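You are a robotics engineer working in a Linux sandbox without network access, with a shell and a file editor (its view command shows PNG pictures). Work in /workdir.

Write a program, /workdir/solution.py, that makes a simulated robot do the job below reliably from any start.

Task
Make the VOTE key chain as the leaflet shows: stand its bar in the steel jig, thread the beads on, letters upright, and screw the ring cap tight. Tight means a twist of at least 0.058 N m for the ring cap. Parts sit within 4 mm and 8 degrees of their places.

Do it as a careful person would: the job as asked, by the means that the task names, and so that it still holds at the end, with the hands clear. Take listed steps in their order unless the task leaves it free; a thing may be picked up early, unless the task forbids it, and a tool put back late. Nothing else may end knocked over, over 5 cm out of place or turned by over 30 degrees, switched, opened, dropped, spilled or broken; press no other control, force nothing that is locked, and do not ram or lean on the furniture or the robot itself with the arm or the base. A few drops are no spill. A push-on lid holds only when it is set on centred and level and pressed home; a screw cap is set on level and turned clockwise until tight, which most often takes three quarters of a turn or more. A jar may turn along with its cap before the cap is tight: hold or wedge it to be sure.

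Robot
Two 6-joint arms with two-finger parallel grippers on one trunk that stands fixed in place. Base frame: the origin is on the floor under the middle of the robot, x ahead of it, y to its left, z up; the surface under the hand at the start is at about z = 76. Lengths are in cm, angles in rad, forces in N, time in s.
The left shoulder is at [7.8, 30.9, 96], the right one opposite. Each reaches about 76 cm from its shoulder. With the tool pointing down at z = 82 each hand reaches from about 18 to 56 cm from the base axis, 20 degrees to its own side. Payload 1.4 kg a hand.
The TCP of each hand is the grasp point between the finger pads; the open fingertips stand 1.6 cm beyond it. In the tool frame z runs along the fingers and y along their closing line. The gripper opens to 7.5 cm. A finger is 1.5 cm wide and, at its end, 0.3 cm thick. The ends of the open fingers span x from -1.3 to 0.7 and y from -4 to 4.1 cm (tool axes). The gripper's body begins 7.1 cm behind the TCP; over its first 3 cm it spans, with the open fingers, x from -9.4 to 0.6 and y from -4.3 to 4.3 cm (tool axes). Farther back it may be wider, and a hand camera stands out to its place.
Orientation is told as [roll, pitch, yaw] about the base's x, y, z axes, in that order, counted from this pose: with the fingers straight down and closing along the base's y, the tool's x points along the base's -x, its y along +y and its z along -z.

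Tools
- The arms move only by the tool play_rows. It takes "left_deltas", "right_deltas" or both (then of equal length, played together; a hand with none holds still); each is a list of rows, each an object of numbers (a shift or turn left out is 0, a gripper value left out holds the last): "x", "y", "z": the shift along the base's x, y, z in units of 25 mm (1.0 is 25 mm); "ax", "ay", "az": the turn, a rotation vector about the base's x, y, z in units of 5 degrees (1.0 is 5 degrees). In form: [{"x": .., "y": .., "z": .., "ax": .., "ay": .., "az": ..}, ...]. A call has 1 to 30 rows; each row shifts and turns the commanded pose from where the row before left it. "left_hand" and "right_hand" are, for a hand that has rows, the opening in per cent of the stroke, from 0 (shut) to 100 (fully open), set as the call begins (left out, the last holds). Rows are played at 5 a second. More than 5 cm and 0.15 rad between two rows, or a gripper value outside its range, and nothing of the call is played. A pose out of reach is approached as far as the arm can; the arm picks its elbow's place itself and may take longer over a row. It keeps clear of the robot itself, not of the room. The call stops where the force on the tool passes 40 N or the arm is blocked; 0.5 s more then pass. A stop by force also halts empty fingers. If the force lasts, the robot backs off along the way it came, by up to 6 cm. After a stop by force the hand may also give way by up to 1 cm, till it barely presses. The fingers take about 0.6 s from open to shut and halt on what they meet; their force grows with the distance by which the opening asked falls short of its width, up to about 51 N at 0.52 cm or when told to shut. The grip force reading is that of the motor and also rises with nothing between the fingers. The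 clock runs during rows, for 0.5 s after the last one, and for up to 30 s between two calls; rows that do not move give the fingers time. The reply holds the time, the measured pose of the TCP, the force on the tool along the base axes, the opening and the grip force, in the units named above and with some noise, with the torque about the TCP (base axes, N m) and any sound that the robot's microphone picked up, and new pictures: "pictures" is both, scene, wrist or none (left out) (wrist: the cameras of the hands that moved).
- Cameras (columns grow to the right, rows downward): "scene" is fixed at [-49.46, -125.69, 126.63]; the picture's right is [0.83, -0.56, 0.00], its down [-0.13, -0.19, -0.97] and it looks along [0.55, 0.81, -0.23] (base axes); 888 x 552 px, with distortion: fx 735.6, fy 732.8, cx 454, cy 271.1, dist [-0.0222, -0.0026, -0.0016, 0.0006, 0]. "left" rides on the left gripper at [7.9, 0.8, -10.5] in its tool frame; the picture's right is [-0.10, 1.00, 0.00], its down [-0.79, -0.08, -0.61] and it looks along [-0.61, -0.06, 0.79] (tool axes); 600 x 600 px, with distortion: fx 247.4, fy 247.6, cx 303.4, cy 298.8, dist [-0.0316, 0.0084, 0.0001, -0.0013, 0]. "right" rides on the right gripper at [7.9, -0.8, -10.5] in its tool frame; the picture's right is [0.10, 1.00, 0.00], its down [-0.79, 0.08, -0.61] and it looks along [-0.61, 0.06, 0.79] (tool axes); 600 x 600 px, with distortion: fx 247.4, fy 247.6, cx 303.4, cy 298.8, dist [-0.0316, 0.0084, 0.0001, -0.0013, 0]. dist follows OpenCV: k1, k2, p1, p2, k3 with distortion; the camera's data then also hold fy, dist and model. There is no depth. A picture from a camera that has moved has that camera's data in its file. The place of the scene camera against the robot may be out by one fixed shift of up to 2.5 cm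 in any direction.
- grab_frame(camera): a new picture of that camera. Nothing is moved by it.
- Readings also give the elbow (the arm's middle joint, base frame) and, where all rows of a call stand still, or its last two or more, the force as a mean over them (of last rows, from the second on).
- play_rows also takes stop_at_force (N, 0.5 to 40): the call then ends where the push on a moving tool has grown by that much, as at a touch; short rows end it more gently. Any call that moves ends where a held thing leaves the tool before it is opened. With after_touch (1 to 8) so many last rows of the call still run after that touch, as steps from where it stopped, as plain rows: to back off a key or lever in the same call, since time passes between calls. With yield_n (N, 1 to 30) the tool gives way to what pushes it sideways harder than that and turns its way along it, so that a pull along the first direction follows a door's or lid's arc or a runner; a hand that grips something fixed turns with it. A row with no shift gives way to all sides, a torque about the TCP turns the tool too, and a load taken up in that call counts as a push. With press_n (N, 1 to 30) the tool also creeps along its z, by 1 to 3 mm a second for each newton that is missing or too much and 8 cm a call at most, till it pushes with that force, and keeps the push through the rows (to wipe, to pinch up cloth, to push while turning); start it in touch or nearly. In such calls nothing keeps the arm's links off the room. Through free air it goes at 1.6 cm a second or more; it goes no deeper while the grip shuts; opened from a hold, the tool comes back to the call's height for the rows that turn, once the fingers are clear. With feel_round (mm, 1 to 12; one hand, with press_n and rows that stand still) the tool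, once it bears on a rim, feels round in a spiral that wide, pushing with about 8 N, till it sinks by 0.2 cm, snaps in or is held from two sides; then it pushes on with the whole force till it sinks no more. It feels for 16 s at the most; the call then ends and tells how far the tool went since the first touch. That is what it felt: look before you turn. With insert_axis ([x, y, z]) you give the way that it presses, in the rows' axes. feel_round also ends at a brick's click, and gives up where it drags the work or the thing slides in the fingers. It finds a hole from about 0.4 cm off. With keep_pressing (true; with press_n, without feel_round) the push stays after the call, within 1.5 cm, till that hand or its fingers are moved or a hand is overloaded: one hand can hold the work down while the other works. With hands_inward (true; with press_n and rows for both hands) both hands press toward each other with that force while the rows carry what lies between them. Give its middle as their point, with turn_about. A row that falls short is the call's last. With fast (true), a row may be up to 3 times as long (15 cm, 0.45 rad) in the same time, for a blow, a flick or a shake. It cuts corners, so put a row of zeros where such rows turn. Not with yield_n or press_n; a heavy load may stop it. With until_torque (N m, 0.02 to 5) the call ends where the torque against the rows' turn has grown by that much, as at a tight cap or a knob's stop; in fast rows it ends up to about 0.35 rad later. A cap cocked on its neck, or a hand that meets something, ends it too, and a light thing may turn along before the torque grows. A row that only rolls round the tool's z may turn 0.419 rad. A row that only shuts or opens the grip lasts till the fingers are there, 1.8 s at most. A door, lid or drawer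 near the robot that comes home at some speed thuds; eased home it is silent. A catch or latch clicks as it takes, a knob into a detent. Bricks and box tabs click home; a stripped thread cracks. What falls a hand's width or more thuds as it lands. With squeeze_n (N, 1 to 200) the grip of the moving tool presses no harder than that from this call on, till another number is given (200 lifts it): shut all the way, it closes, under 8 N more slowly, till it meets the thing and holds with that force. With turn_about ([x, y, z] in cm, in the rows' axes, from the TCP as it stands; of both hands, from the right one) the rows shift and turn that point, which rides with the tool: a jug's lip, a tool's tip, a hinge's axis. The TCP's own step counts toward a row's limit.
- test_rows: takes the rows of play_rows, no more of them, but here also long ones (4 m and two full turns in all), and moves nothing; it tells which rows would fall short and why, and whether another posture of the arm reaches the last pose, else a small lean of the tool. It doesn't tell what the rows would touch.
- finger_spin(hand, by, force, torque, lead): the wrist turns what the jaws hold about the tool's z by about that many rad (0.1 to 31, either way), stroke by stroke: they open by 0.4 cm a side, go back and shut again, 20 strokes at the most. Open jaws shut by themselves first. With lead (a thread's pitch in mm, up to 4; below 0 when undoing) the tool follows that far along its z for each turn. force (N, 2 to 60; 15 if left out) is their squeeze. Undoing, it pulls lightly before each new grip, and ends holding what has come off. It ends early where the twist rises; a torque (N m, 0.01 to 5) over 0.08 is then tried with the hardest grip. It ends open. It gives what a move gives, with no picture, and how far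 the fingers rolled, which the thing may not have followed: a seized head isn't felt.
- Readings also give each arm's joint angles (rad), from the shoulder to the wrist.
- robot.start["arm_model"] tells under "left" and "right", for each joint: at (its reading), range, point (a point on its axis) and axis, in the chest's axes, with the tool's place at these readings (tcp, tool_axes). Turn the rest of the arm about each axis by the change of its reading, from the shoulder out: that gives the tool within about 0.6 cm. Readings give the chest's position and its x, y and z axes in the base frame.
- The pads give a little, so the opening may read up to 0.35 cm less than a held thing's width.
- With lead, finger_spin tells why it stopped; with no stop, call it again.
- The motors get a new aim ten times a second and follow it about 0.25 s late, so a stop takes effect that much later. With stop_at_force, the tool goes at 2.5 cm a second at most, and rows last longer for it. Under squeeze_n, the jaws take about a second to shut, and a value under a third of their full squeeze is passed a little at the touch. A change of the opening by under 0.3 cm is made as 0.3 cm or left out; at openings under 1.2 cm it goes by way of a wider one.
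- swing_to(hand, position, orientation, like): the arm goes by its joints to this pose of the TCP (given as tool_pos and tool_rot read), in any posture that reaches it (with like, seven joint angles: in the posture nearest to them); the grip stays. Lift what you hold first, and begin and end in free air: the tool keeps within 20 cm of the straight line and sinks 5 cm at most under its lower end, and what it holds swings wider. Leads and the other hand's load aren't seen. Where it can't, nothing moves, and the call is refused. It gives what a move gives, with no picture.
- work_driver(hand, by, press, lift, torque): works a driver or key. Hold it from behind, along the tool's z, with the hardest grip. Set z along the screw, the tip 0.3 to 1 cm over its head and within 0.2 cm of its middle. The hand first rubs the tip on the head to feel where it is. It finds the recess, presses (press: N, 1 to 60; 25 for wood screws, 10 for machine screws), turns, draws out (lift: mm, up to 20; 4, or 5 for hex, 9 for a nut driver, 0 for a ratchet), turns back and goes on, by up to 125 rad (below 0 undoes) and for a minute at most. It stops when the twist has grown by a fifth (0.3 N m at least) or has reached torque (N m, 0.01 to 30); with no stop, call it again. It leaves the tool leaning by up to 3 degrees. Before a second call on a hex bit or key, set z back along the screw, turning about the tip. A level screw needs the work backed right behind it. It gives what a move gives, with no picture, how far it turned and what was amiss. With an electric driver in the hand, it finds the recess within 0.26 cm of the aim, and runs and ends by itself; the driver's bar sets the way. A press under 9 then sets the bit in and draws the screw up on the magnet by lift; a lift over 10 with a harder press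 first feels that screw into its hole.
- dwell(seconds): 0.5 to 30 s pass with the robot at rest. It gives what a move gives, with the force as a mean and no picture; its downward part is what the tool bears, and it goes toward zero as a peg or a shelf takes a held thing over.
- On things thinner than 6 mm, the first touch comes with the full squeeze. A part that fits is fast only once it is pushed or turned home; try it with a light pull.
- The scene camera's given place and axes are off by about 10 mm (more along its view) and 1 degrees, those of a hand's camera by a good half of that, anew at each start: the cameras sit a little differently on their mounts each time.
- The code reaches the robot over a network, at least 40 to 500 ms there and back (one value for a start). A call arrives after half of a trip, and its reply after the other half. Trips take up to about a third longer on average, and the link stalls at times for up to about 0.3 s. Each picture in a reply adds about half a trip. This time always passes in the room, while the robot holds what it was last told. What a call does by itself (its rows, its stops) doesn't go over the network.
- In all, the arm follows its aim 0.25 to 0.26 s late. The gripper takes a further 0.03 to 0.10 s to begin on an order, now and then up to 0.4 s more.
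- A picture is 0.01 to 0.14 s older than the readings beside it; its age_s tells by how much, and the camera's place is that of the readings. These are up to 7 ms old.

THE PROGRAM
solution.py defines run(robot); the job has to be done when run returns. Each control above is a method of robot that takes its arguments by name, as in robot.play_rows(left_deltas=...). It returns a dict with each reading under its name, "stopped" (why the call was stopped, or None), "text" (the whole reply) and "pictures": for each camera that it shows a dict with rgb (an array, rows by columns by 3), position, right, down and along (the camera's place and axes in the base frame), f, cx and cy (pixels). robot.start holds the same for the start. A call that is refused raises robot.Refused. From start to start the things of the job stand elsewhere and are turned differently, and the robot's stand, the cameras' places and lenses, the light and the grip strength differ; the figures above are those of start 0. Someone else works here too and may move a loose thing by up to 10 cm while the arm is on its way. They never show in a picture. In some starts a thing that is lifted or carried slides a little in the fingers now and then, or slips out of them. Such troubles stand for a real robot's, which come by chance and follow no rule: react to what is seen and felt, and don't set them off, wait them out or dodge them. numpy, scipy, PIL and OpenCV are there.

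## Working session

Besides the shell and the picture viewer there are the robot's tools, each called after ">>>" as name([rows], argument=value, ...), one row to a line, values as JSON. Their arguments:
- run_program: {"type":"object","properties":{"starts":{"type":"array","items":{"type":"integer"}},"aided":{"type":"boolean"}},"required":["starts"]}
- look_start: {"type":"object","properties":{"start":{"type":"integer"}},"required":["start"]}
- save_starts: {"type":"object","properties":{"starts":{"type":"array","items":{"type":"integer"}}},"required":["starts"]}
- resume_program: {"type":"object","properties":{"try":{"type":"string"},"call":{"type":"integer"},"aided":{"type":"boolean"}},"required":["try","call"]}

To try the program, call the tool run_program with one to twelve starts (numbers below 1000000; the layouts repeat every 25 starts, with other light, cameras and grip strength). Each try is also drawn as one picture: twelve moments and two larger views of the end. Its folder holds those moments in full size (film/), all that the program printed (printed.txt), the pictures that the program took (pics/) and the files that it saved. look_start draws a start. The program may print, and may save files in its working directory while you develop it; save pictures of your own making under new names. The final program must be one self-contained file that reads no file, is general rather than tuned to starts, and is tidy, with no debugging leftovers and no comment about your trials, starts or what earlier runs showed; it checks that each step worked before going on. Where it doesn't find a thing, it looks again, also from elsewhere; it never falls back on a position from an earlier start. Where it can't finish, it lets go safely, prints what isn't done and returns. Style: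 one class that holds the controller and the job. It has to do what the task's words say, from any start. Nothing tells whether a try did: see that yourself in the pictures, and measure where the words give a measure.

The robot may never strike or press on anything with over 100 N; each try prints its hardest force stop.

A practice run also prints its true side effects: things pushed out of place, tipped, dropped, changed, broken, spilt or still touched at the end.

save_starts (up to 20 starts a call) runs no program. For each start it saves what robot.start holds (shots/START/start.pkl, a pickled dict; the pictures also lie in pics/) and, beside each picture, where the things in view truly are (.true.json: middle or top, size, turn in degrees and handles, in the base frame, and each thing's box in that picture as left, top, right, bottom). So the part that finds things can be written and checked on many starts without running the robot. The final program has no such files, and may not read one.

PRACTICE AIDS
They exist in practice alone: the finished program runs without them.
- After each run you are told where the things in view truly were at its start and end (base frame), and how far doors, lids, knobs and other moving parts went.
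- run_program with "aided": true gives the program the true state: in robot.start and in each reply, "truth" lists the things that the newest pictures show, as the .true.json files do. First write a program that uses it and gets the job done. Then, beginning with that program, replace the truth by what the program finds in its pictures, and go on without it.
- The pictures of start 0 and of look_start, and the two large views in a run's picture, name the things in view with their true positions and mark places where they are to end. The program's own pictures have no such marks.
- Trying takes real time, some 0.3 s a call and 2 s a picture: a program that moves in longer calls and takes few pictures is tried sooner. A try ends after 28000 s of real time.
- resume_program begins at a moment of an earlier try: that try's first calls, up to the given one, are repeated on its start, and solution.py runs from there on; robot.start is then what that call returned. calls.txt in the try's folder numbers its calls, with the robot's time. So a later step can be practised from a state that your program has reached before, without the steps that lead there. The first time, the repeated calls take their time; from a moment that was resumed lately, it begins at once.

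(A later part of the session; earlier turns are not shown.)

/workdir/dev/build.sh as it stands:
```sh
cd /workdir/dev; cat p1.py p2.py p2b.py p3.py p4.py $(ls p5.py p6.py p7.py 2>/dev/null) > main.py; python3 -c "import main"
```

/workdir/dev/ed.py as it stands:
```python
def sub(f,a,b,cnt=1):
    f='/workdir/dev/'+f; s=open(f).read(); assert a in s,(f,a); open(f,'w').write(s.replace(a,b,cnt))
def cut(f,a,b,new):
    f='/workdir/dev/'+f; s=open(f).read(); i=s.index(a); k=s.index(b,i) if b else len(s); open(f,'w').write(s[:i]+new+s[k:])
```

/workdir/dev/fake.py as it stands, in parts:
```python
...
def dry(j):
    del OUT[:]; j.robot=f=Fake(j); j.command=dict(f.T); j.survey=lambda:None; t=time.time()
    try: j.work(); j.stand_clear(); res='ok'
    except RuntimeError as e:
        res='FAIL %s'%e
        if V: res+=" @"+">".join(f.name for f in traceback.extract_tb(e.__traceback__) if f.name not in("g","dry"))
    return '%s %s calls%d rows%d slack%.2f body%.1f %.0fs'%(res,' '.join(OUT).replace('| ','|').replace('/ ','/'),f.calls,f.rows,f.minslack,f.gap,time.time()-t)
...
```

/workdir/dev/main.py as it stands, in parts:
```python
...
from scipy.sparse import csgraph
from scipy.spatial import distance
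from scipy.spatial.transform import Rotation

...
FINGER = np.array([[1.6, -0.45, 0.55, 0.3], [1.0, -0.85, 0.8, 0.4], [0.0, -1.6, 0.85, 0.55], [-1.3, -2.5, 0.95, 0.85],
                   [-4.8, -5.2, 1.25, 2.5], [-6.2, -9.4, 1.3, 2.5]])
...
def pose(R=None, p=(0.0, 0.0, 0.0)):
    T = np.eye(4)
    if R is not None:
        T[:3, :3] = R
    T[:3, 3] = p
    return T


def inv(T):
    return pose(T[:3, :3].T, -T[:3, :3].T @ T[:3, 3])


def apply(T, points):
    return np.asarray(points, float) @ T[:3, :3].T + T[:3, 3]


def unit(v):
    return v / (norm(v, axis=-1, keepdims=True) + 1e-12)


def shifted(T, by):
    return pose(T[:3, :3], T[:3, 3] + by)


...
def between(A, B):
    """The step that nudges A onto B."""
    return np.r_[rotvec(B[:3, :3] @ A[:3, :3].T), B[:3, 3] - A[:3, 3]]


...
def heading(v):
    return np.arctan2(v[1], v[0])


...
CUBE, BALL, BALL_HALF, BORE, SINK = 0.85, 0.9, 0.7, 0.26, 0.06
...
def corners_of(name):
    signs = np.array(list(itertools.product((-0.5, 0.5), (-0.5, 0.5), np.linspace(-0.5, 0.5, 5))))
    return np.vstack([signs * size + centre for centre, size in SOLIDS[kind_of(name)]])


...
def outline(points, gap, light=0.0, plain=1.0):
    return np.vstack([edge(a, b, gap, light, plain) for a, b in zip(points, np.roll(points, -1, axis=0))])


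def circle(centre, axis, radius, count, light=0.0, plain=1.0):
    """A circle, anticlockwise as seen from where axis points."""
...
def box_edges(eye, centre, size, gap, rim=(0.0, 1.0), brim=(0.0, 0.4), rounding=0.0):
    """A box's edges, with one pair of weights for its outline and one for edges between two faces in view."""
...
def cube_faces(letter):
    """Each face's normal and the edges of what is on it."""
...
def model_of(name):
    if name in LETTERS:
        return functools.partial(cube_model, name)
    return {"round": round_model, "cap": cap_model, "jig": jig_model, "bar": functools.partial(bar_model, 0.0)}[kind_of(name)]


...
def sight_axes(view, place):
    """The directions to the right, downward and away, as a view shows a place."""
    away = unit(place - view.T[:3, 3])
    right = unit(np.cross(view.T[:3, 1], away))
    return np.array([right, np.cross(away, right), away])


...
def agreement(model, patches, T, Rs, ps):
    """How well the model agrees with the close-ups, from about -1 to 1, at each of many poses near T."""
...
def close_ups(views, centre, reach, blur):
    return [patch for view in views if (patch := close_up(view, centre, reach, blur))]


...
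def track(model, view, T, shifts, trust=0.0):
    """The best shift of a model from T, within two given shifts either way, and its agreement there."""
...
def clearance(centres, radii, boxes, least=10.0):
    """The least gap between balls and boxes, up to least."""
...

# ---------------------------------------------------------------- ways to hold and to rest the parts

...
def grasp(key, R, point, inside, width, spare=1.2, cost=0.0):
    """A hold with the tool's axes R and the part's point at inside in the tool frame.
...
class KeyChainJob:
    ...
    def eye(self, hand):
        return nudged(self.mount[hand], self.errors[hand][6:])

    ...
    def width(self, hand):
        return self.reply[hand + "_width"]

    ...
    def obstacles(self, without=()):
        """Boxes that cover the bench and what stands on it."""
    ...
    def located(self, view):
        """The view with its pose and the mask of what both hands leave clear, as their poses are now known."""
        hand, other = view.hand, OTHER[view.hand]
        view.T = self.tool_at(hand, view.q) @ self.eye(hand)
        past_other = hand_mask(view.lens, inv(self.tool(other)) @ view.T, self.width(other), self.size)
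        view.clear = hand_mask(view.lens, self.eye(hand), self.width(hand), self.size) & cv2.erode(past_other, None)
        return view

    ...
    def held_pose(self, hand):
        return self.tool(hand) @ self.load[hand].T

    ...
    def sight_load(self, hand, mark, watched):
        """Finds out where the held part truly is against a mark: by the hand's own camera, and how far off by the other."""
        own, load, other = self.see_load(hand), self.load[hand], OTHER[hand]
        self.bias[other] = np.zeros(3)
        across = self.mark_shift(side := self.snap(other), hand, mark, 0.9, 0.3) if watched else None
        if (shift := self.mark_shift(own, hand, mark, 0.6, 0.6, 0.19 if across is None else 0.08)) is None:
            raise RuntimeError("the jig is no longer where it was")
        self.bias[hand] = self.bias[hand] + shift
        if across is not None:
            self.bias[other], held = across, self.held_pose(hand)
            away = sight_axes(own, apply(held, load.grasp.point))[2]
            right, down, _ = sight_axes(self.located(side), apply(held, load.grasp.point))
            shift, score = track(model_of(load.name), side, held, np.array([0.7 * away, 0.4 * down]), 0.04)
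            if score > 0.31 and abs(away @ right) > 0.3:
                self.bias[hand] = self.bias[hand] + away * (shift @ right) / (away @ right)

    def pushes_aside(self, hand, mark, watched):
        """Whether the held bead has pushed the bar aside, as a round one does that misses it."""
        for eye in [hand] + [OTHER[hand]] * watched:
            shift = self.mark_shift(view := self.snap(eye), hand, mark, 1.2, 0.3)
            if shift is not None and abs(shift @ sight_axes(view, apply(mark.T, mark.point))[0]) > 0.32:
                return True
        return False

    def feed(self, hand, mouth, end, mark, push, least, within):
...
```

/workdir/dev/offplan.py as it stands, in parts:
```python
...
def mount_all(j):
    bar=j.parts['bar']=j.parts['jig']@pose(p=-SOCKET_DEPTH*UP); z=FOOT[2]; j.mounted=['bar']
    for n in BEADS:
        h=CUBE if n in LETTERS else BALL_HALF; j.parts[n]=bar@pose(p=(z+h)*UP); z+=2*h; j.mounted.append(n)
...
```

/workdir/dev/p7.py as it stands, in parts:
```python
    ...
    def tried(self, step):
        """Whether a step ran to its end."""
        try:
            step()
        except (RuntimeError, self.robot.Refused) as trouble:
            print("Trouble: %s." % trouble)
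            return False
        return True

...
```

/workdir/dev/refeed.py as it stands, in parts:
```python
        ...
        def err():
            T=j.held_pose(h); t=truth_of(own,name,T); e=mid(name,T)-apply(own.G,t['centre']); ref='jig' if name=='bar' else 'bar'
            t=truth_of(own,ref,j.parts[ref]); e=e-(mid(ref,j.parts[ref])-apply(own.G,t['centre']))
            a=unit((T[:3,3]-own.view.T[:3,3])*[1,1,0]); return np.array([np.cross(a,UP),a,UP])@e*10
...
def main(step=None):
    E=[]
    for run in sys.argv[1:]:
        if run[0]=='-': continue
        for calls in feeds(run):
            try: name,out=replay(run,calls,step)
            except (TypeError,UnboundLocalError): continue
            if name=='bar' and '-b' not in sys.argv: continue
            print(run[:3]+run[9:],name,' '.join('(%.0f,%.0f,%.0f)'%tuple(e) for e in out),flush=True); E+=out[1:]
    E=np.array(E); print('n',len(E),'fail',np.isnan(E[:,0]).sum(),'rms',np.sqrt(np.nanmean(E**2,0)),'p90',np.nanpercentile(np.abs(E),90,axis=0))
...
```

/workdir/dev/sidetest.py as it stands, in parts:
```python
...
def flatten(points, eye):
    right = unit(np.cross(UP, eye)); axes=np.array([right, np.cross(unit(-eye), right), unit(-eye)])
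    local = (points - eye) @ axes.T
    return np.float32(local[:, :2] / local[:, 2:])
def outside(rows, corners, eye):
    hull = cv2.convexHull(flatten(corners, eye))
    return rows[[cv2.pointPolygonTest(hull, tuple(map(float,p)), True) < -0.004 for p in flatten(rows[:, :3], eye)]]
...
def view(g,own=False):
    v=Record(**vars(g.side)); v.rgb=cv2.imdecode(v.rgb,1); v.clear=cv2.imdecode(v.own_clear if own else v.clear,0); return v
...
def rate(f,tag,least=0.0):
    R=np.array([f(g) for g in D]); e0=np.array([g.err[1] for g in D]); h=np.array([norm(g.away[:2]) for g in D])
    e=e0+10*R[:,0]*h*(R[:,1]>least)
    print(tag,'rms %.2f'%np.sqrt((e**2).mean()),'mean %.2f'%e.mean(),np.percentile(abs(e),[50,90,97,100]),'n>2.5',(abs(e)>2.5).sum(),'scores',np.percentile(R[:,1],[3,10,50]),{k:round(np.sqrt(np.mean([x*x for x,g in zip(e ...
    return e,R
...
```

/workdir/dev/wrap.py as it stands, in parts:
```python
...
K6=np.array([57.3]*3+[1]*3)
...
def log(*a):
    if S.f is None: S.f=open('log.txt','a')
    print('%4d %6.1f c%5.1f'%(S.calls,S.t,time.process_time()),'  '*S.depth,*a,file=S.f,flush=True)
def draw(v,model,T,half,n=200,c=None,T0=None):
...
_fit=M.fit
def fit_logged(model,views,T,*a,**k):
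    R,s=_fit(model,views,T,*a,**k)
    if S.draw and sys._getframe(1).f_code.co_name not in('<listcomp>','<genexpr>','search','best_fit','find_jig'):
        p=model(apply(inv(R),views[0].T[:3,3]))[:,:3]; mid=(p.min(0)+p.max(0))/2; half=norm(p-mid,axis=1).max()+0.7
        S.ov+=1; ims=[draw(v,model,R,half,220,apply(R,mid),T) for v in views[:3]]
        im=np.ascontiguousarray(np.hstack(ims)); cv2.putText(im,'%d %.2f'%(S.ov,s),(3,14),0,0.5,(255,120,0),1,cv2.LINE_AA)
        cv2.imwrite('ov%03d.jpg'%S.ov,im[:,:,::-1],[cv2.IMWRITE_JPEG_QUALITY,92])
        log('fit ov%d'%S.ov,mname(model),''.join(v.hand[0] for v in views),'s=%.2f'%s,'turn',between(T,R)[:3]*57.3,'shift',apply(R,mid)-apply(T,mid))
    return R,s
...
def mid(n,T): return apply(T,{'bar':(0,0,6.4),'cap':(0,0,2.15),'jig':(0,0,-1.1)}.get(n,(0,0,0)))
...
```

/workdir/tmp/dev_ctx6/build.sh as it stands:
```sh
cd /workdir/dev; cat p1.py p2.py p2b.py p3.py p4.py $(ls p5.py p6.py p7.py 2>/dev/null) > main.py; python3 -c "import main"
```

View /workdir/tmp/a.jpg

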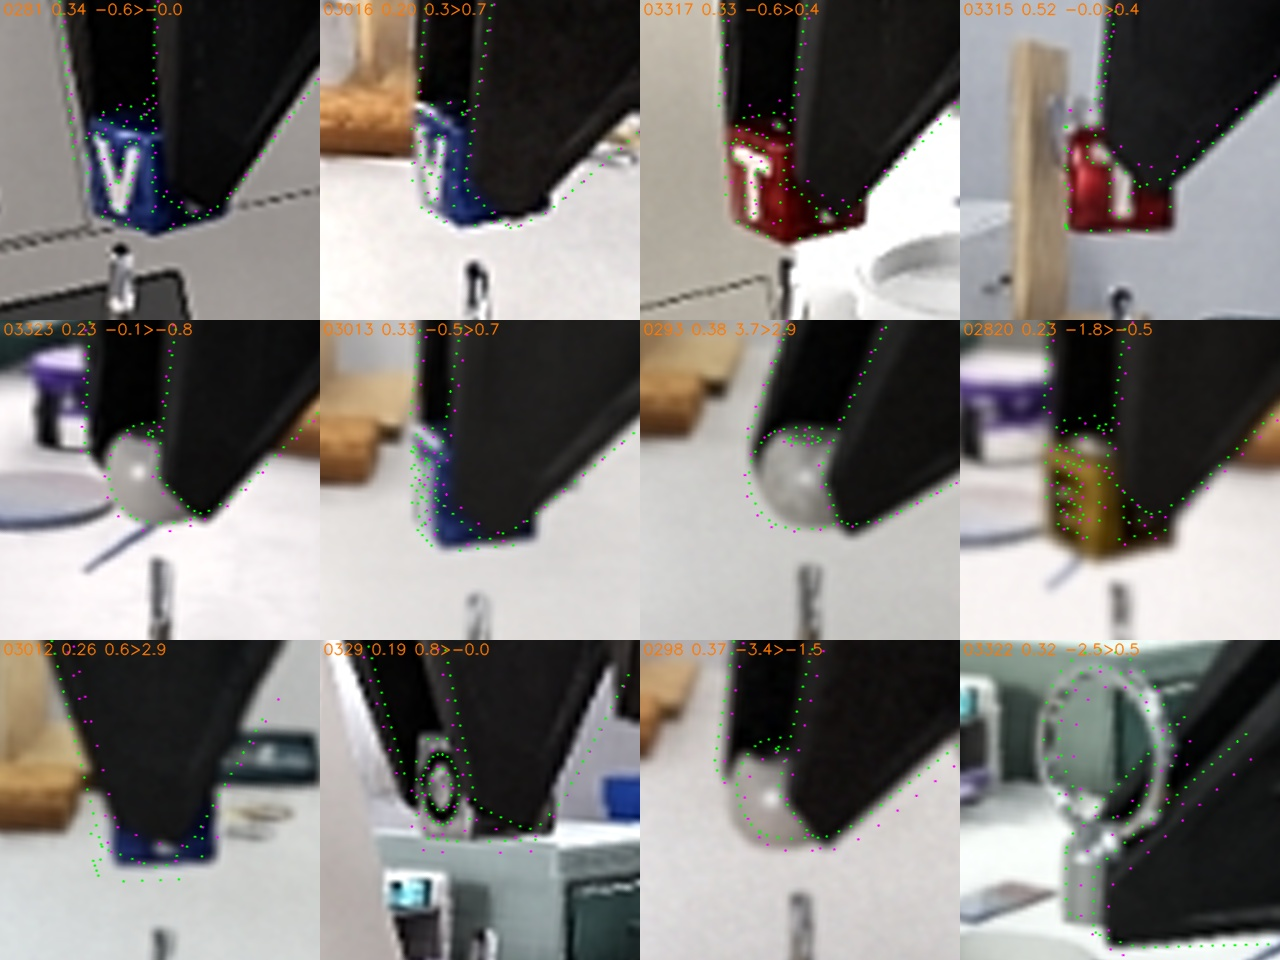

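```bash
cd /workdir; rm tmp/sidetest.py; cat > dev/side2.py <<'EOF'
import sidetest as S2
from sidetest import *
def finger_corners(width, side, m):
    return np.array([(x, side * (width / 2 + y), min(z,1.6-m)) for z, back, front, thick in FINGER[:4] for x,y in ((back+1.5*m,0),(front-m,0),(back+1.5*m,thick*0.7),(front-m,thick*0.7))])
def hand_model(name, T, width, w, m, sg, eye):
    near, far = (finger_corners(width, s * np.sign(eye[1]), m) for s in (1, -1))
    e=apply(inv(T), eye)
    part = model_of(name)(e)
    if name in "TVE" and sg:
        part=np.vstack([rows for normal, rows in cube_faces(name) if normal @ unit(e - CUBE * normal) > 0.2]+box_edges(e,(0,0,0),[2*CUBE]*3,0.28,(-sg,1-sg),rounding=0.13))
    part = np.c_[apply(T, part[:, :3]), part[:, 3:6] @ T[:3, :3].T, w[0]*part[:, 6:]]
    rows = []
    for corners in (near, far):
        hull = corners[cv2.convexHull(flatten(corners, eye), clockwise=False, returnPoints=False)[:, 0]]
        o = outline(hull, 0.2, w[1], w[2]); rows.append(o[o[:, 2] > FINGER[3, 0] + 0.05])
    return np.vstack([rows[0], outside(part, near, eye), outside(outside(rows[1], near, eye),apply(T,corners_of(name)[:20]),eye)])
def joint(g,w=(1,1,0),m=0.1,sg=0,trust=0.04,show=None):
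    side=view(g,True); right,down,_=sight_axes(side,apply(g.held,g.point))
    mod=functools.partial(hand_model,g.name,inv(g.tool)@g.held,g.width,w,m,sg)
    shift,score=track(mod,side,g.tool,np.array([0.7*g.away,0.4*down]),trust)
    if show is not None: show.append(np.ascontiguousarray(draw(side,mod,shifted(g.tool,shift),2.6,320,mid(g.name,g.held),g.tool)))
    return (shift@right)/(g.away@right)*(abs(g.away@right)>0.3),score
if __name__=='__main__':
    V=[((1,0,0),0.1,0),((1,0,0),0.1,0.5),((1,0.25,0.25),0.1,0),((1,0.25,0.25),0.1,0.5),((1,0.5,0.5),0.1,0.5),((0.001,0.5,0.5),0.1,0),((1,0.25,0.25),0.05,0.5),((1,0.25,0.25),0.15,0.5)]
    for v in V[int(sys.argv[1])::2]:
        e,R=rate(lambda g:joint(g,*v),str(v)); e0=np.array([g.err[1] for g in D]); print('    gain .75: %.2f'%np.sqrt(np.mean((0.25*e0+0.75*e)**2)))
EOF
(./py dev/side2.py 0 > tmp/o0.txt 2>&1 & ./py dev/side2.py 1 > tmp/o1.txt 2>&1; wait); cat tmp/o0.txt tmp/o1.txt | sed 's/np.float64//g'
```

```text
((1, 0, 0), 0.1, 0) rms 0.98 mean 0.16 [0.5  1.4  2.65 5.02] n>2.5 14 scores [0.33 0.4  0.54] {'cube': (0.9), 'round': (0.93), 'cap': (1.35)}
    gain .75: 0.92
((1, 0.25, 0.25), 0.1, 0) rms 1.04 mean 0.29 [0.52 1.66 2.76 4.64] n>2.5 19 scores [0.29 0.33 0.44] {'cube': (0.9), 'round': (1.02), 'cap': (1.49)}
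    gain .75: 0.98
((1, 0.5, 0.5), 0.1, 0.5) rms 1.14 mean 0.37 [0.57 1.74 3.03 5.87] n>2.5 24 scores [0.28 0.32 0.4 ] {'cube': (1.02), 'round': (1.2), 'cap': (1.45)}
    gain .75: 1.07
((1, 0.25, 0.25), 0.05, 0.5) rms 1.02 mean 0.28 [0.52 1.5  2.78 4.66] n>2.5 19 scores [0.3  0.34 0.44] {'cube': (0.89), 'round': (0.94), 'cap': (1.54)}
    gain .75: 0.99
((1, 0, 0), 0.1, 0.5) rms 0.96 mean 0.17 [0.5  1.36 2.46 4.77] n>2.5 13 scores [0.33 0.4  0.52] {'cube': (0.86), 'round': (0.93), 'cap': (1.35)}
    gain .75: 0.90
((1, 0.25, 0.25), 0.1, 0.5) rms 1.05 mean 0.30 [0.52 1.57 2.83 5.6 ] n>2.5 19 scores [0.29 0.33 0.43] {'cube': (0.93), 'round': (1.02), 'cap': (1.49)}
    gain .75: 0.99
((0.001, 0.5, 0.5), 0.1, 0) rms 2.23 mean 0.72 [1.42 3.61 5.19 7.14] n>2.5 112 scores [0.27 0.31 0.4 ] {'cube': (2.55), 'round': (1.42), 'cap': (2.23)}
    gain .75: 1.90
((1, 0.25, 0.25), 0.15, 0.5) rms 1.04 mean 0.19 [0.53 1.63 2.93 4.49] n>2.5 18 scores [0.27 0.3  0.41] {'cube': (0.84), 'round': (1.11), 'cap': (1.49)}
    gain .75: 0.97
```

```bash
cd /workdir/dev; cat ed.py; cat > /workdir/tmp/e16.py <<'EOF'
from ed import *
sub('p1.py',"from scipy.spatial import distance\n","from scipy.spatial import ConvexHull, distance\n")
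sub('p3.py',"# ---------------------------------------------------------------- ways to hold",'''def past_finger(model, T, width, eye):
    """The model of a part that is held at T in the tool frame, without the edges that the nearer finger hides."""
    rows, side = model(eye), np.sign(apply(T, eye)[1])
    finger = [(x, side * (width / 2 + y), min(z, 1.5)) for z, back, front, thick in FINGER[:4]
              for x in (back + 0.15, front - 0.1) for y in (0.0, 0.7 * thick)]
    shadow = ConvexHull(np.vstack([eye, 2 * apply(inv(T), finger) - eye])).equations
    seen = (rows[:, :3] @ shadow[:, :3].T + shadow[:, 3]).max(1) > 0.06
    return np.c_[rows[:, :6], rows[:, 6:] * seen[:, None]]


# ---------------------------------------------------------------- ways to hold''')
cut('p7.py',"        if across is not None:\n            self.bias[other], held","    def pushes_aside",'''        if across is not None:
            self.bias[other] = across
            self.judge_distance(hand, sight_axes(own, apply(self.held_pose(hand), load.grasp.point))[2], self.located(side))

    def judge_distance(self, hand, away, side):
        """Finds out by a view from the side how far the held part is off along away, its own camera's line of sight."""
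        load, earlier = self.load[hand], away * (away @ self.bias[hand])
        held, model = shifted(self.held_pose(hand), -earlier), model_of(load.name)
        right, down, _ = sight_axes(side, apply(held, load.grasp.point))
        side.clear = np.ones_like(side.clear)
        shift, score = track(functools.partial(past_finger, model, load.T, self.width(hand)), side, held,
                             np.array([0.7 * away, 0.4 * down]), 0.04)
        if score > 0.31 and abs(away @ right) > 0.3:
            self.bias[hand] = self.bias[hand] - earlier + 0.8 * away * (shift @ right) / (away @ right)

''')
EOF
PYTHONPATH=/workdir/dev python3 /workdir/tmp/e16.py; sed -i "s/^QUIET={/QUIET={'judge_distance',/" wrap.py; bash build.sh; grep -n "def sight_load" -A28 main.py; cd ..; R=$(ls runs | grep -E '^0(28|29|30|32|33)_'); time ./py dev/refeed.py $R > tmp/refeed1.txt 2>&1; tail -1 tmp/refeed1.txt; grep -E ' .*\) .*,-?([3-9]|[1-9][0-9]),' tmp/refeed1.txt | cut -c1-150
```

```text
def sub(f,a,b,cnt=1):
    f='/workdir/dev/'+f; s=open(f).read(); assert a in s,(f,a); open(f,'w').write(s.replace(a,b,cnt))
def cut(f,a,b,new):
    f='/workdir/dev/'+f; s=open(f).read(); i=s.index(a); k=s.index(b,i) if b else len(s); open(f,'w').write(s[:i]+new+s[k:])
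1777:    def sight_load(self, hand, mark, watched):
1778-        """Finds out where the held part truly is against a mark: by the hand's own camera, and how far off by the other."""
1779-        own, load, other = self.see_load(hand), self.load[hand], OTHER[hand]
1780-        self.bias[other] = np.zeros(3)
1781-        across = self.mark_shift(side := self.snap(other), hand, mark, 0.9, 0.3) if watched else None
1782-        if (shift := self.mark_shift(own, hand, mark, 0.6, 0.6, 0.19 if across is None else 0.08)) is None:
1783-            raise RuntimeError("the jig is no longer where it was")
1784-        self.bias[hand] = self.bias[hand] + shift
1785-        if across is not None:
1786-            self.bias[other] = across
1787-            self.judge_distance(hand, sight_axes(own, apply(self.held_pose(hand), load.grasp.point))[2], self.located(side))
1788-
1789-    def judge_distance(self, hand, away, side):
1790-        """Finds out by a view from the side how far the held part is off along away, its own camera's line of sight."""
1791-        load, earlier = self.load[hand], away * (away @ self.bias[hand])
1792-        held, model = shifted(self.held_pose(hand), -earlier), model_of(load.name)
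1793-        right, down, _ = sight_axes(side, apply(held, load.grasp.point))
1794-        side.clear = np.ones_like(side.clear)
1795-        shift, score = track(functools.partial(past_finger, model, load.T, self.width(hand)), side, held,
1796-                             np.array([0.7 * away, 0.4 * down]), 0.04)
1797-        if score > 0.31 and abs(away @ right) > 0.3:
1798-            self.bias[hand] = self.bias[hand] - earlier + 0.8 * away * (shift @ right) / (away @ right)
1799-
1800-    def pushes_aside(self, hand, mark, watched):
1801-        """Whether the held bead has pushed the bar aside, as a round one does that misses it."""
1802-        for eye in [hand] + [OTHER[hand]] * watched:
1803-            shift = self.mark_shift(view := self.snap(eye), hand, mark, 1.2, 0.3)
1804-            if shift is not None and abs(shift @ sight_axes(view, apply(mark.T, mark.point))[0]) > 0.32:
1805-                return True
n 417 fail 0 rms [0.72 0.94 1.17] p90 [1.04 1.43 1.76]
02819 O (1,0,-0) (-0,0,-0) (-0,1,-1) (0,3,-2) (-0,1,-1)
0282 first round (-1,-1,2) (-0,-3,-0) (-0,-3,-2) (-0,-2,-1) (0,-0,-2)
02820 cap (1,-3,1) (0,-3,1) (-1,-0,1) (-1,-1,-1)
0293 cap (2,2,0) (2,4,0) (2,2,-0) (1,0,0) (-0,-2,0)
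0298 first round (-0,-3,-2) (-0,-3,-1) (-1,-0,1)
0298 T (0,-0,-0) (0,-4,1) (-0,-4,1)
0298 O (2,-1,-1) (1,-3,-1) (-0,-3,-0) (0,-2,-1) (0,0,-0)
03214 cap (-2,3,2) (1,2,1) (1,3,0) (1,4,1)
03315 E (-2,2,2) (-1,2,0) (-1,3,-1)
03315 cap (-1,2,2) (-0,3,1) (0,2,1) (-0,1,1) (-1,1,2)
real	2m20.736s
user	1m25.429s
sys	0m2.659s
```

```bash
cd /workdir; R=$(ls runs | grep -E '^0(28|29|30|32|33)_'); sed -i "s/if name=='bar' and '-b' not in sys.argv: continue/if (name=='bar')!=('-b' in sys.argv): continue/; s/try: name,out=replay(run,calls,step)/try: name,out=replay(run,calls,step) if (dump(run,calls[0]+1).mounted==[])==('-b' in sys.argv) else (None,[])/; s/            if (name=='bar')/            if name is None: continue\n            if (name=='bar')/" dev/refeed.py; ./py dev/refeed.py $R -b 2>&1 | cut -c1-100; for r in $R; do grep -a "truth bar" runs/$r/log.txt | sed -n '2,40p' | awk -v r=$r 'BEGIN{printf r" "} /\|  *$/{n++; match($0,/err\[[^]]*\]/); last=substr($0,RSTART,RLENGTH)} END{print n, last}'; done | head -0
```

```text
0281 bar (-1,0,-0) (-0,1,0)
02819 bar (-0,-1,0) (-0,0,1) (-0,1,1) (-1,0,1) (0,-0,1)
0282 bar (-0,-0,2) (0,-3,1) (-0,-1,0) (-0,-1,1) (-0,-3,1)
02820 bar (-0,-1,-0) (-1,-0,0) (-0,-1,0) (1,-1,0) (0,-1,1)
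02921 bar (-3,-1,1) (-1,-1,1) (-0,-0,1) (-0,-1,1)
0293 bar (0,-1,1) (0,-1,1) (-0,-1,1) (-0,0,1)
0296 bar (-1,0,0) (-0,-0,0) (-0,-1,0) (-1,0,0)
0298 bar (-0,0,-1) (0,0,-0) (0,-0,1) (1,0,1) (0,0,1)
0300 bar (-0,1,0) (0,0,0) (1,-0,1) (-0,-0,1)
03010 bar (-1,-1,-1) (-0,-1,0) (-1,1,-0)
03012 bar (-0,-2,0) (0,-1,1) (-0,-1,1) (1,-1,2)
03013 bar (-1,-1,1) (0,0,1) (0,-0,0) (0,1,0) (-0,-1,-0)
03016 bar (1,-1,1) (1,0,2) (1,-1,1) (0,-0,1)
03018 bar (-1,0,-2) (-0,1,-0) (0,2,1) (0,2,1)
03211 bar (-1,-1,-0) (-0,-0,0) (0,0,0)
03214 bar (1,-1,2) (-0,-1,1) (-0,-1,2)
0324 bar (-0,-1,1) (-0,0,1) (1,-0,0) (0,1,1) (-0,0,0)
0325 bar (1,-0,0) (-1,-0,-0) (-2,0,-0)
0327 bar (-0,-0,1) (-0,-0,0) (-0,-0,-0) (-0,0,-0) (-0,-0,0)
0329 bar (-2,-1,1) (-1,0,2)
03313 bar (-2,-1,0) (0,0,0) (-1,-0,-0)
03315 bar (-0,0,1) (-1,1,0)
03317 bar (-1,-1,-0) (-1,1,1) (-0,0,1) (-0,1,-0) (-0,0,1)
03322 bar (2,-1,1) (-1,-0,2) (-1,-1,1) (-0,-1,0)
03323 bar (-1,1,-0) (0,1,-0) (1,0,1)
03324 bar (-1,-0,0) (-1,1,1)
n 72 fail 0 rms [0.53 0.79 0.82] p90 [0.75 1.11 1.35]
```

```bash
cd /workdir; cat dev/fake.py; cat dev/capdry.py; sed -n 1,30p dev/offplan.py; cat dev/fakeall.sh; cat lay.py 2>/dev/null | head -30; head -5 runs/033_start15/calls.txt | cut -c1-200
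```

```text
# kinematic dry run of the whole job (no pictures): fake.py LAYOUT.. [-v] [-m SEED moves the jig]
from offplan import *
import wrap as W, copy
V='-v' in sys.argv
class Fake:
    class Refused(Exception): pass
    def __init__(s,j): s.j=j; s.T={h:reading_pose(j.reply,h) for h in HANDS}; s.w={h:j.width(h) for h in HANDS}; s.calls=s.rows=0; s.minslack=9; s.turn=0; s.gap=9
    def play_rows(s,**k):
        s.calls+=1; stopped=None; j=s.j
        n=max(len(k.get(h+'_deltas',[])) for h in HANDS); s.rows+=n
        for h in HANDS:
            for r in k.get(h+'_deltas',[]):
                st=np.array([r[a] for a in('ax','ay','az','x','y','z')])*np.repeat([rad(5),2.5],3)
                assert norm(st[:3])<=0.15 and norm(st[3:])<=5,('row',st)
                if 'until_torque' in k:
                    if s.turn>=rad(1400): stopped='torque'; break
                    s.turn-=st[2]
                s.T[h]=nudged(s.T[h],st); q=joints_for(s.T[h],h)
                sl=-1 if q is None else min((q-JOINT_LOW).min(),(JOINT_HIGH-q).min()); s.minslack=min(s.minslack,sl); s.gap=min(s.gap,body_gap(q,h) if q is not None else 9)
            if h+'_hand' in k:
                s.w[h]=k[h+'_hand']*STROKE/100
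                if s.w[h]==0: s.w[h]=s.next_width-0.05
        r={'stopped':stopped,'text':''}
        for h in HANDS:
            r[h+'_tool_pos']=s.T[h][:3,3]; r[h+'_tool_rot']=Rotation.from_matrix(s.T[h][:3,:3]@DOWN).as_euler('xyz'); r[h+'_width']=s.w[h]
        return r
J=KeyChainJob; OUT=[]
J.snap=lambda s,h:Record(T=s.tool(h)@s.eye(h),hand=h)
J.confirm=lambda s,n,h,w=0:True
J.sight_load=lambda s,h,m,w:None
def see_load(s,h,strict=True): s.parts[s.load[h].name]=s.held_pose(h)
J.see_load=see_load
def find_again(s,n):
    if len(s.inspect(s.parts[n][:3,3],3))<3: OUT.append('fewviews')
J.find_again=find_again
M.turn_seen=lambda m,v,T:(OUT.append('fewviews') if len(v)<3 else None) or 0.0
J.pushes_aside=lambda *a:False
def check_seated(s,n,v): s.mounted=ORDER[:ORDER.index(n)+1]; return True
J.check_seated=check_seated
_th=J.take_hold
def th(s,n,h,o,*a):
    s.robot.next_width=o.width
    if o.key[0][:4]!='ring' or n not in s.mounted: OUT.append('%s:%s%s%s'%(n.replace(' round','R'),h[0],'' if not V else ' %s %s'%(o.key,pit(s.parts[n]@o.T)),'' if not o.cost else '(c%.1f)'%o.cost))
    else: OUT.append('|' if o.key[0]=='ring flat' else '/')
    return _th(s,n,h,o,*a)
J.take_hold=th
_po=J.post_observer
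def po(s,h,t,w):
    r=_po(s,h,t,w); l=s.load[h]
    d=(w[2]@l.T)[2,3]-s.seat(l.name,w[2]@l.T)[2,3]
    OUT.append('[p%.0f%s%s%s]'%(np.degrees(np.arctan2(-w[2][2,0],-w[2][2,2])),' drop%.1f'%d if d>0.3 else '','' if r else ' NOOBS',' '+pit(w[2]) if V else '')); return r
J.post_observer=po
_wd=J.withdraw
def wd(s,h,length=4.0):
    a=s.tool(h); _wd(s,h,length); b=s.tool(h)
    g=min(s.room(h,shifted(a,(b-a)[:3,3]*f),s.width(h),s.obstacles()) for f in np.linspace(0,1,17))
    if g<-0.02: OUT.append('WD%.2f'%g)
J.withdraw=wd
def dry(j):
    del OUT[:]; j.robot=f=Fake(j); j.command=dict(f.T); j.survey=lambda:None; t=time.time()
    try: j.work(); j.stand_clear(); res='ok'
    except RuntimeError as e:
        res='FAIL %s'%e
        if V: res+=" @"+">".join(f.name for f in traceback.extract_tb(e.__traceback__) if f.name not in("g","dry"))
    return '%s %s calls%d rows%d slack%.2f body%.1f %.0fs'%(res,' '.join(OUT).replace('| ','|').replace('/ ','/'),f.calls,f.rows,f.minslack,f.gap,time.time()-t)
if __name__=='__main__':
    for a in sys.argv[1:]:
        if a[0]=='-': continue
        j=load(int(a))
        if a=='21': j.parts['O']=pose(p=[55.7,3.0,77.65])
        print(a,dry(j),flush=True)
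# cap-only dry run
from fake import *
import main
if '-n' in sys.argv:
    g=[o for o in main.grasps_for('cap') if o.key[0] not in('wire','rim')]; main.grasps_for('cap')[:]=g
for a in sys.argv[1:]:
    if a[0]=='-': continue
    j=load(int(a))
    if a=='21': j.parts['O']=pose(p=[55.7,3.0,77.65])
    mount_all(j); j.placed=7; j.screw_cap=lambda:None; T=j.parts['cap']
    print(a,'cap',T[:2,3].round(0),'tilt%.0f roll%.0f'%(np.degrees(np.arccos(T[2,2])),np.degrees(np.arcsin(T[2,0]))),'leaf%.1f'%clearance(T[None,:3,3],0.0,j.obstacles()[3:4],30),dry(j),flush=True)
from wrap import *
import wrap
wrap.log=lambda *a:None
CK={s:'/workdir/runs/%s_start%d/ck_survey.pkl'%('011' if s in(0,1,2,7) else '008' if s==4 else '012' if s in (5,6,8,9,10,11,12,13,14) else '013',s) for s in range(25)}
def load(path):
    j=KeyChainJob.__new__(KeyChainJob); d,_,_=pickle.load(open(CK.get(path,path),'rb')); vars(j).update(defaults(d)); return j
def pit(T): return 'yaw%.0f pitch%.0f roll%.0f'%(np.degrees(heading(np.cross(T[:3,1],UP))),np.degrees(np.arctan2(-T[2,0],-T[2,2])),np.degrees(np.arcsin(T[2,1])))
def mount_all(j):
    bar=j.parts['bar']=j.parts['jig']@pose(p=-SOCKET_DEPTH*UP); z=FOOT[2]; j.mounted=['bar']
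    for n in BEADS:
        h=CUBE if n in LETTERS else BALL_HALF; j.parts[n]=bar@pose(p=(z+h)*UP); z+=2*h; j.mounted.append(n)
def chain(j,name,goals,**how):
    out=[]
    for k in range(5):
        t=time.time()
        try: s=j.plan(name,goals,**how)
        except RuntimeError as e: out.append('FAIL'); break
        out.append('%s %s c%.1f %s -> %s %s (%.1fs)'%(s.hand[0],s.grasp.key,s.grasp.cost,pit(j.parts[name]@s.grasp.T),s.to[:2,3].round(0),pit(s.to@s.grasp.T),time.time()-t))
        j.parts[name]=s.to
        if s.final: break
    return out
cd /workdir/dev; (../py fake.py $(seq 0 2 24) "$@" > ../tmp/f0.txt 2>&1 & ../py fake.py $(seq 1 2 23) "$@" > ../tmp/f1.txt 2>&1; wait); sort -n ../tmp/f0.txt ../tmp/f1.txt
import json,pickle
for s in range(25):
    th={}
    for c in ['scene','right','left']:
        for t in json.load(open(f'shots/{s}/pics/000_{c}.true.json'))['things']:
            th[(t['name'],tuple(t['centre']))]=t
    d=pickle.load(open(f'shots/{s}/start.pkl','rb'))
    print('---',s,d['left_tool_pos'],d['right_tool_pos'], d['chest position'])
    out=[]
    for k,t in sorted(th.items()):
        n=t['name']
        if any(w in n for w in ['bead','bar','cap','leaflet']):
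            n=n.replace('key chain ','').replace(' bead','').replace('beading ','').replace('bead ','')
            out.append(f"{n} {t['centre'][0]},{t['centre'][1]},{t['centre'][2]} y{t['yaw']:.0f}"+(f" t{t['tilt']}" if t['tilt'] else ''))
    print(' | '.join(out))
1 2.5 s play_rows
2 2.6 s grab_frame
3 2.8 s grab_frame
4 5.5 s play_rows
5 5.6 s grab_frame
```

```bash
cd /workdir; cat > dev/lays.py <<'EOF'
from offplan import *
for s in range(25):
    j=load(s); B=j.board; e=apply(inv(j.edge),B[:3,3]); L=apply(inv(j.edge),j.leaflet[:3,3]); J=j.parts['jig']; C=j.parts['cap']; c=apply(C,(0,0,2.15))
    P=np.array([j.parts[n][:3,3] for n in BEADS if n in j.parts])-B[:3,3]
    print(s,'board',B[:2,3].round(0),'y%.0f'%np.degrees(heading(B[:3,0])),'edge%.0f leaf%.0f,%.0f'%(e[0],L[0]-e[0],L[1]-e[1]),'jig',(J[:2,3]-B[:2,3]).round(0),'cap',(c-B[:3,3]).round(1),'tilt%.0f roll%.0f yaw%.0f'%(np.degrees(np.arccos(C[2,2])),np.degrees(np.arcsin(C[2,0])),np.degrees(heading(C[:3,2]))),'beads x%.0f..%.0f y%.0f..%.0f'%(P[:,0].min(),P[:,0].max(),P[:,1].min(),P[:,1].max()))
EOF
./py dev/lays.py
```

```text
0 board [40.  2.] y91 edge10 leaf8,-11 jig [ -2. -25.] cap [ 6.5 -8.9 -0.2] tilt92 roll-21 yaw-102 beads x-6..4 y-6..14
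1 board [47. 10.] y89 edge10 leaf8,-12 jig [ -2. -18.] cap [-6.5  2.3 -0. ] tilt91 roll-24 yaw55 beads x-2..4 y-10..10
2 board [51.  1.] y91 edge10 leaf8,-11 jig [ -2. -19.] cap [ -2.  -12.3   0.4] tilt109 roll-26 yaw-149 beads x-7..6 y-10..10
3 board [45. 16.] y90 edge10 leaf8,-11 jig [ -1. -21.] cap [-6.4 -0.4 -0.3] tilt100 roll3 yaw98 beads x-6..7 y-7..10
4 board [45.  6.] y90 edge10 leaf8,-11 jig [  1. -21.] cap [ 3.9 -5.3  0.5] tilt97 roll-9 yaw-78 beads x-7..6 y-14..13
5 board [45.  7.] y92 edge10 leaf8,-11 jig [ -1. -21.] cap [ -4.4 -12.8  -0.1] tilt91 roll29 yaw-10 beads x-7..6 y-12..14
6 board [41. -3.] y91 edge10 leaf8,-11 jig [ -2. -25.] cap [4.4 4.4 0.4] tilt106 roll-9 yaw-36 beads x-7..7 y-14..10
7 board [40. 11.] y90 edge10 leaf7,-14 jig [  0. -19.] cap [-2.7 -9.8  2.2] tilt0 roll0 yaw-93 beads x-6..8 y-3..13
8 board [45. 11.] y90 edge10 leaf7,-18 jig [ -1. -18.] cap [2.  5.  0.6] tilt97 roll-10 yaw-154 beads x-9..8 y-5..14
9 board [45.  6.] y90 edge10 leaf8,-11 jig [  2. -23.] cap [-6.1 -8.2 -0.1] tilt93 roll-19 yaw93 beads x-7..3 y-13..14
10 board [46. 11.] y90 edge10 leaf8,-11 jig [  1. -26.] cap [ -1.7 -13.4  -0. ] tilt89 roll24 yaw8 beads x-7..13 y-4..15
11 board [41. 11.] y90 edge10 leaf8,-11 jig [ -3. -20.] cap [ -6.2 -13.   -0.2] tilt96 roll-12 yaw-89 beads x-6..0 y-10..14
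12 board [47. -4.] y91 edge10 leaf8,-11 jig [ -0. -25.] cap [-0.6 -8.2  0.6] tilt97 roll-8 yaw-151 beads x-7..3 y-12..14
13 board [46. 14.] y88 edge10 leaf8,-11 jig [  0. -25.] cap [ 4.8 -3.5  0.3] tilt80 roll-6 yaw-151 beads x-7..7 y-14..14
14 board [45. 15.] y89 edge8 leaf10,-11 jig [  0. -26.] cap [-6.  -2.1  0.3] tilt113 roll-11 yaw164 beads x-5..7 y-14..12
15 board [51. -5.] y89 edge10 leaf8,-11 jig [ -1. -24.] cap [-5.6 -5.   0.2] tilt82 roll1 yaw-13 beads x-6..6 y-14..14
16 board [45.  6.] y90 edge10 leaf8,-11 jig [  0. -24.] cap [ 4.9 -4.4  0.2] tilt79 roll-6 yaw-145 beads x-6..2 y-14..14
17 board [49.  4.] y92 edge9 leaf9,-10 jig [  3. -24.] cap [ -1.5 -11.9   0.5] tilt99 roll10 yaw-2 beads x-8..7 y-3..14
18 board [51.  7.] y91 edge10 leaf8,-11 jig [  2. -25.] cap [ -0.1 -11.9   0.3] tilt106 roll-3 yaw-99 beads x-6..4 y-8..10
19 board [42.  4.] y87 edge10 leaf7,-12 jig [  0. -21.] cap [-4.6 -2.3  0.3] tilt75 roll-1 yaw-2 beads x-6..4 y-3..14
20 board [45. -0.] y88 edge10 leaf8,-11 jig [  1. -24.] cap [-6.6 -1.2  0.1] tilt110 roll7 yaw-163 beads x-8..7 y-8..14
21 board [51. -6.] y88 edge10 leaf7,-9 jig [  1. -21.] cap [0.9 8.6 0.6] tilt96 roll8 yaw175 beads x-6..5 y-5..15
22 board [51. -0.] y88 edge10 leaf8,-11 jig [ -2. -25.] cap [ 1.3 -4.9  0.5] tilt99 roll-1 yaw115 beads x-6..7 y-6..14
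23 board [51. 12.] y91 edge10 leaf7,-13 jig [ -2. -26.] cap [-6.8  9.9 -0.4] tilt100 roll-3 yaw-81 beads x-6..5 y-13..14
24 board [50.  2.] y91 edge10 leaf8,-11 jig [ -1. -21.] cap [ 3.1 -4.5  0.7] tilt95 roll0 yaw92 beads x-7..3 y-12..15
```

```bash
cd /workdir; cat > dev/synth.py <<'EOF'
# synth.py SEED.. [-c cap only]: dry runs on made-up layouts
from fake import *
import functools
@functools.cache
def rel(s):
    j=load(s); B=j.board if j.board[1,0]>0 else j.board
    if s==21: j.parts['O']=pose(p=[55.7,3.0,77.65])
    return {n:inv(B)@T for n,T in j.parts.items()},inv(B)@j.leaflet
def pts(n,T):
    if n!='cap': return apply(T,corners_of(n))
    return apply(T,np.vstack([circle(RING_HEIGHT*UP,(0,1,0),RING+WIRE,16)[:,:3]]+[circle(z*UP,UP,BARREL,8)[:,:3] for z in(0,1.1)]))
def make(seed):
    r=np.random.default_rng(seed); j=load(int(r.integers(25))); B=j.board
    j.parts={'bar':j.parts['bar'],'jig':pose(rz(r.uniform(0,6.28)),B[:3,3]+[r.uniform(-3,3),r.uniform(-26,-18),JIG[2]-BOARD[2]])}
    for n in ['cap']+BEADS:
        for _ in range(500):
            T0=rel(int(r.integers(25)))[0][n]
            T=pose(rz(np.pi*r.integers(2)),[r.uniform(-4,4),r.uniform(-1,1)*(r.random()<0.5),0])@T0
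            if r.random()<0.6:
                c=mid(n,T); T=pose(p=c)@pose(rz(r.uniform(0,6.28)))@pose(p=-c)@T
            boxes=j.obstacles(); g0=clearance(pts(n,B@T0),0.0,boxes[1:2]); g=clearance(pts(n,B@T),0.0,boxes[1:2]); t0=clearance(pts(n,B@T0),0.0,boxes[:1])
            c=mid(n,T)
            if (abs(g-g0)<0.08 or min(g,g0)>0.15) and clearance(pts(n,B@T),0.0,boxes[2:5]+boxes[5+len(PEGS):])>0.5 and abs(c[0])<15.5 and abs(c[1])<7.8: break
        j.parts[n]=B@T
    return j
if __name__=='__main__':
  for a in sys.argv[1:]:
    if a[0]=='-': continue
    j=make(int(a)); T=j.parts['cap']
    if '-c' in sys.argv: mount_all(j); j.placed=7; j.looks_left=dict.fromkeys(LETTERS,0)
    print(a,'B',j.board[:2,3].round(0),'J',j.parts['jig'][:2,3].round(0),'cap',(mid('cap',T)-j.board[:3,3]).round(1),'t%.0f y%.0f'%(np.degrees(np.arccos(min(1,T[2,2]))),np.degrees(heading(T[:3,2]))),dry(j),flush=True)
EOF
cd dev; (timeout 560 ../py synth.py $(seq 0 2 200) -c > ../tmp/y0.txt 2>&1 & timeout 560 ../py synth.py $(seq 1 2 200) -c > ../tmp/y1.txt 2>&1; wait); cat ../tmp/y0.txt ../tmp/y1.txt | wc -l;  cat ../tmp/y0.txt ../tmp/y1.txt | grep -v ' ok ' | cut -c1-220; head -5 ../tmp/y0.txt | cut -c1-200
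```

```text
49
0 B [51. -6.] J [ 48. -32.] cap [-5.6 -1.6  0.2] t82 y-38 ok cap:r [p82] /|||||||| calls88 rows827 slack0.07 body3.0 22s
2 B [45. -0.] J [ 46. -25.] cap [-2.8  6.9  0.7] t95 y158 ok cap:r [p82] /|||||||| calls89 rows825 slack0.10 body3.0 17s
4 B [51.  7.] J [ 54. -18.] cap [-5.4 -2.   0.2] t82 y-11 ok cap:l [p98] |/|/|/|/|/|/|/|/ calls144 rows971 slack0.16 body3.0 11s
6 B [41. 11.] J [ 40. -12.] cap [-2.4 -6.7  2.2] t0 y-93 ok cap:r [p30] |||||||| calls79 rows749 slack0.07 body3.0 14s
8 B [49.  4.] J [ 48. -16.] cap [-1.6 -5.9  0.6] t97 y-159 ok cap:r(c0.5) cap:r [p82] /|/|/|/|/|/|/|/| calls157 rows1103 slack0.17 body3.0 32s
```

```bash
cd /workdir/dev; python3 - <<'EOF'
import sys; sys.path.insert(0,'/workdir/dev')
from ed import *
sub('wrap.py',"    R,s=_fit(model,views,T,*a,**k)\n","    R,s=_fit(model,views,T,*a,**k)\n    if model is board_model and len(views)>10: log('BOARD s=%.2f'%s,between(T,R)*K6,np.array([agreement(model,close_ups([v],R[:3,3],16,0.1),R,R[None,:3,:3],R[None,:3,3])[0] for v in views]))\n")
sub('p7.py',"""        except (RuntimeError, self.robot.Refused) as trouble:
""","""        except Exception as trouble:
""")
EOF
bash build.sh; cat ../solution.py
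```

```text
import sys; sys.path.insert(0,'/workdir/dev')
from wrap import *
@guarded
def run(robot):
    j=fresh(robot)
    for _ in range(4):
        if j.tried(j.work): break
        j.tried(j.recover)
    j.tried(j.stand_clear); print('mounted',len(j.mounted),'tight',j.tight)
```

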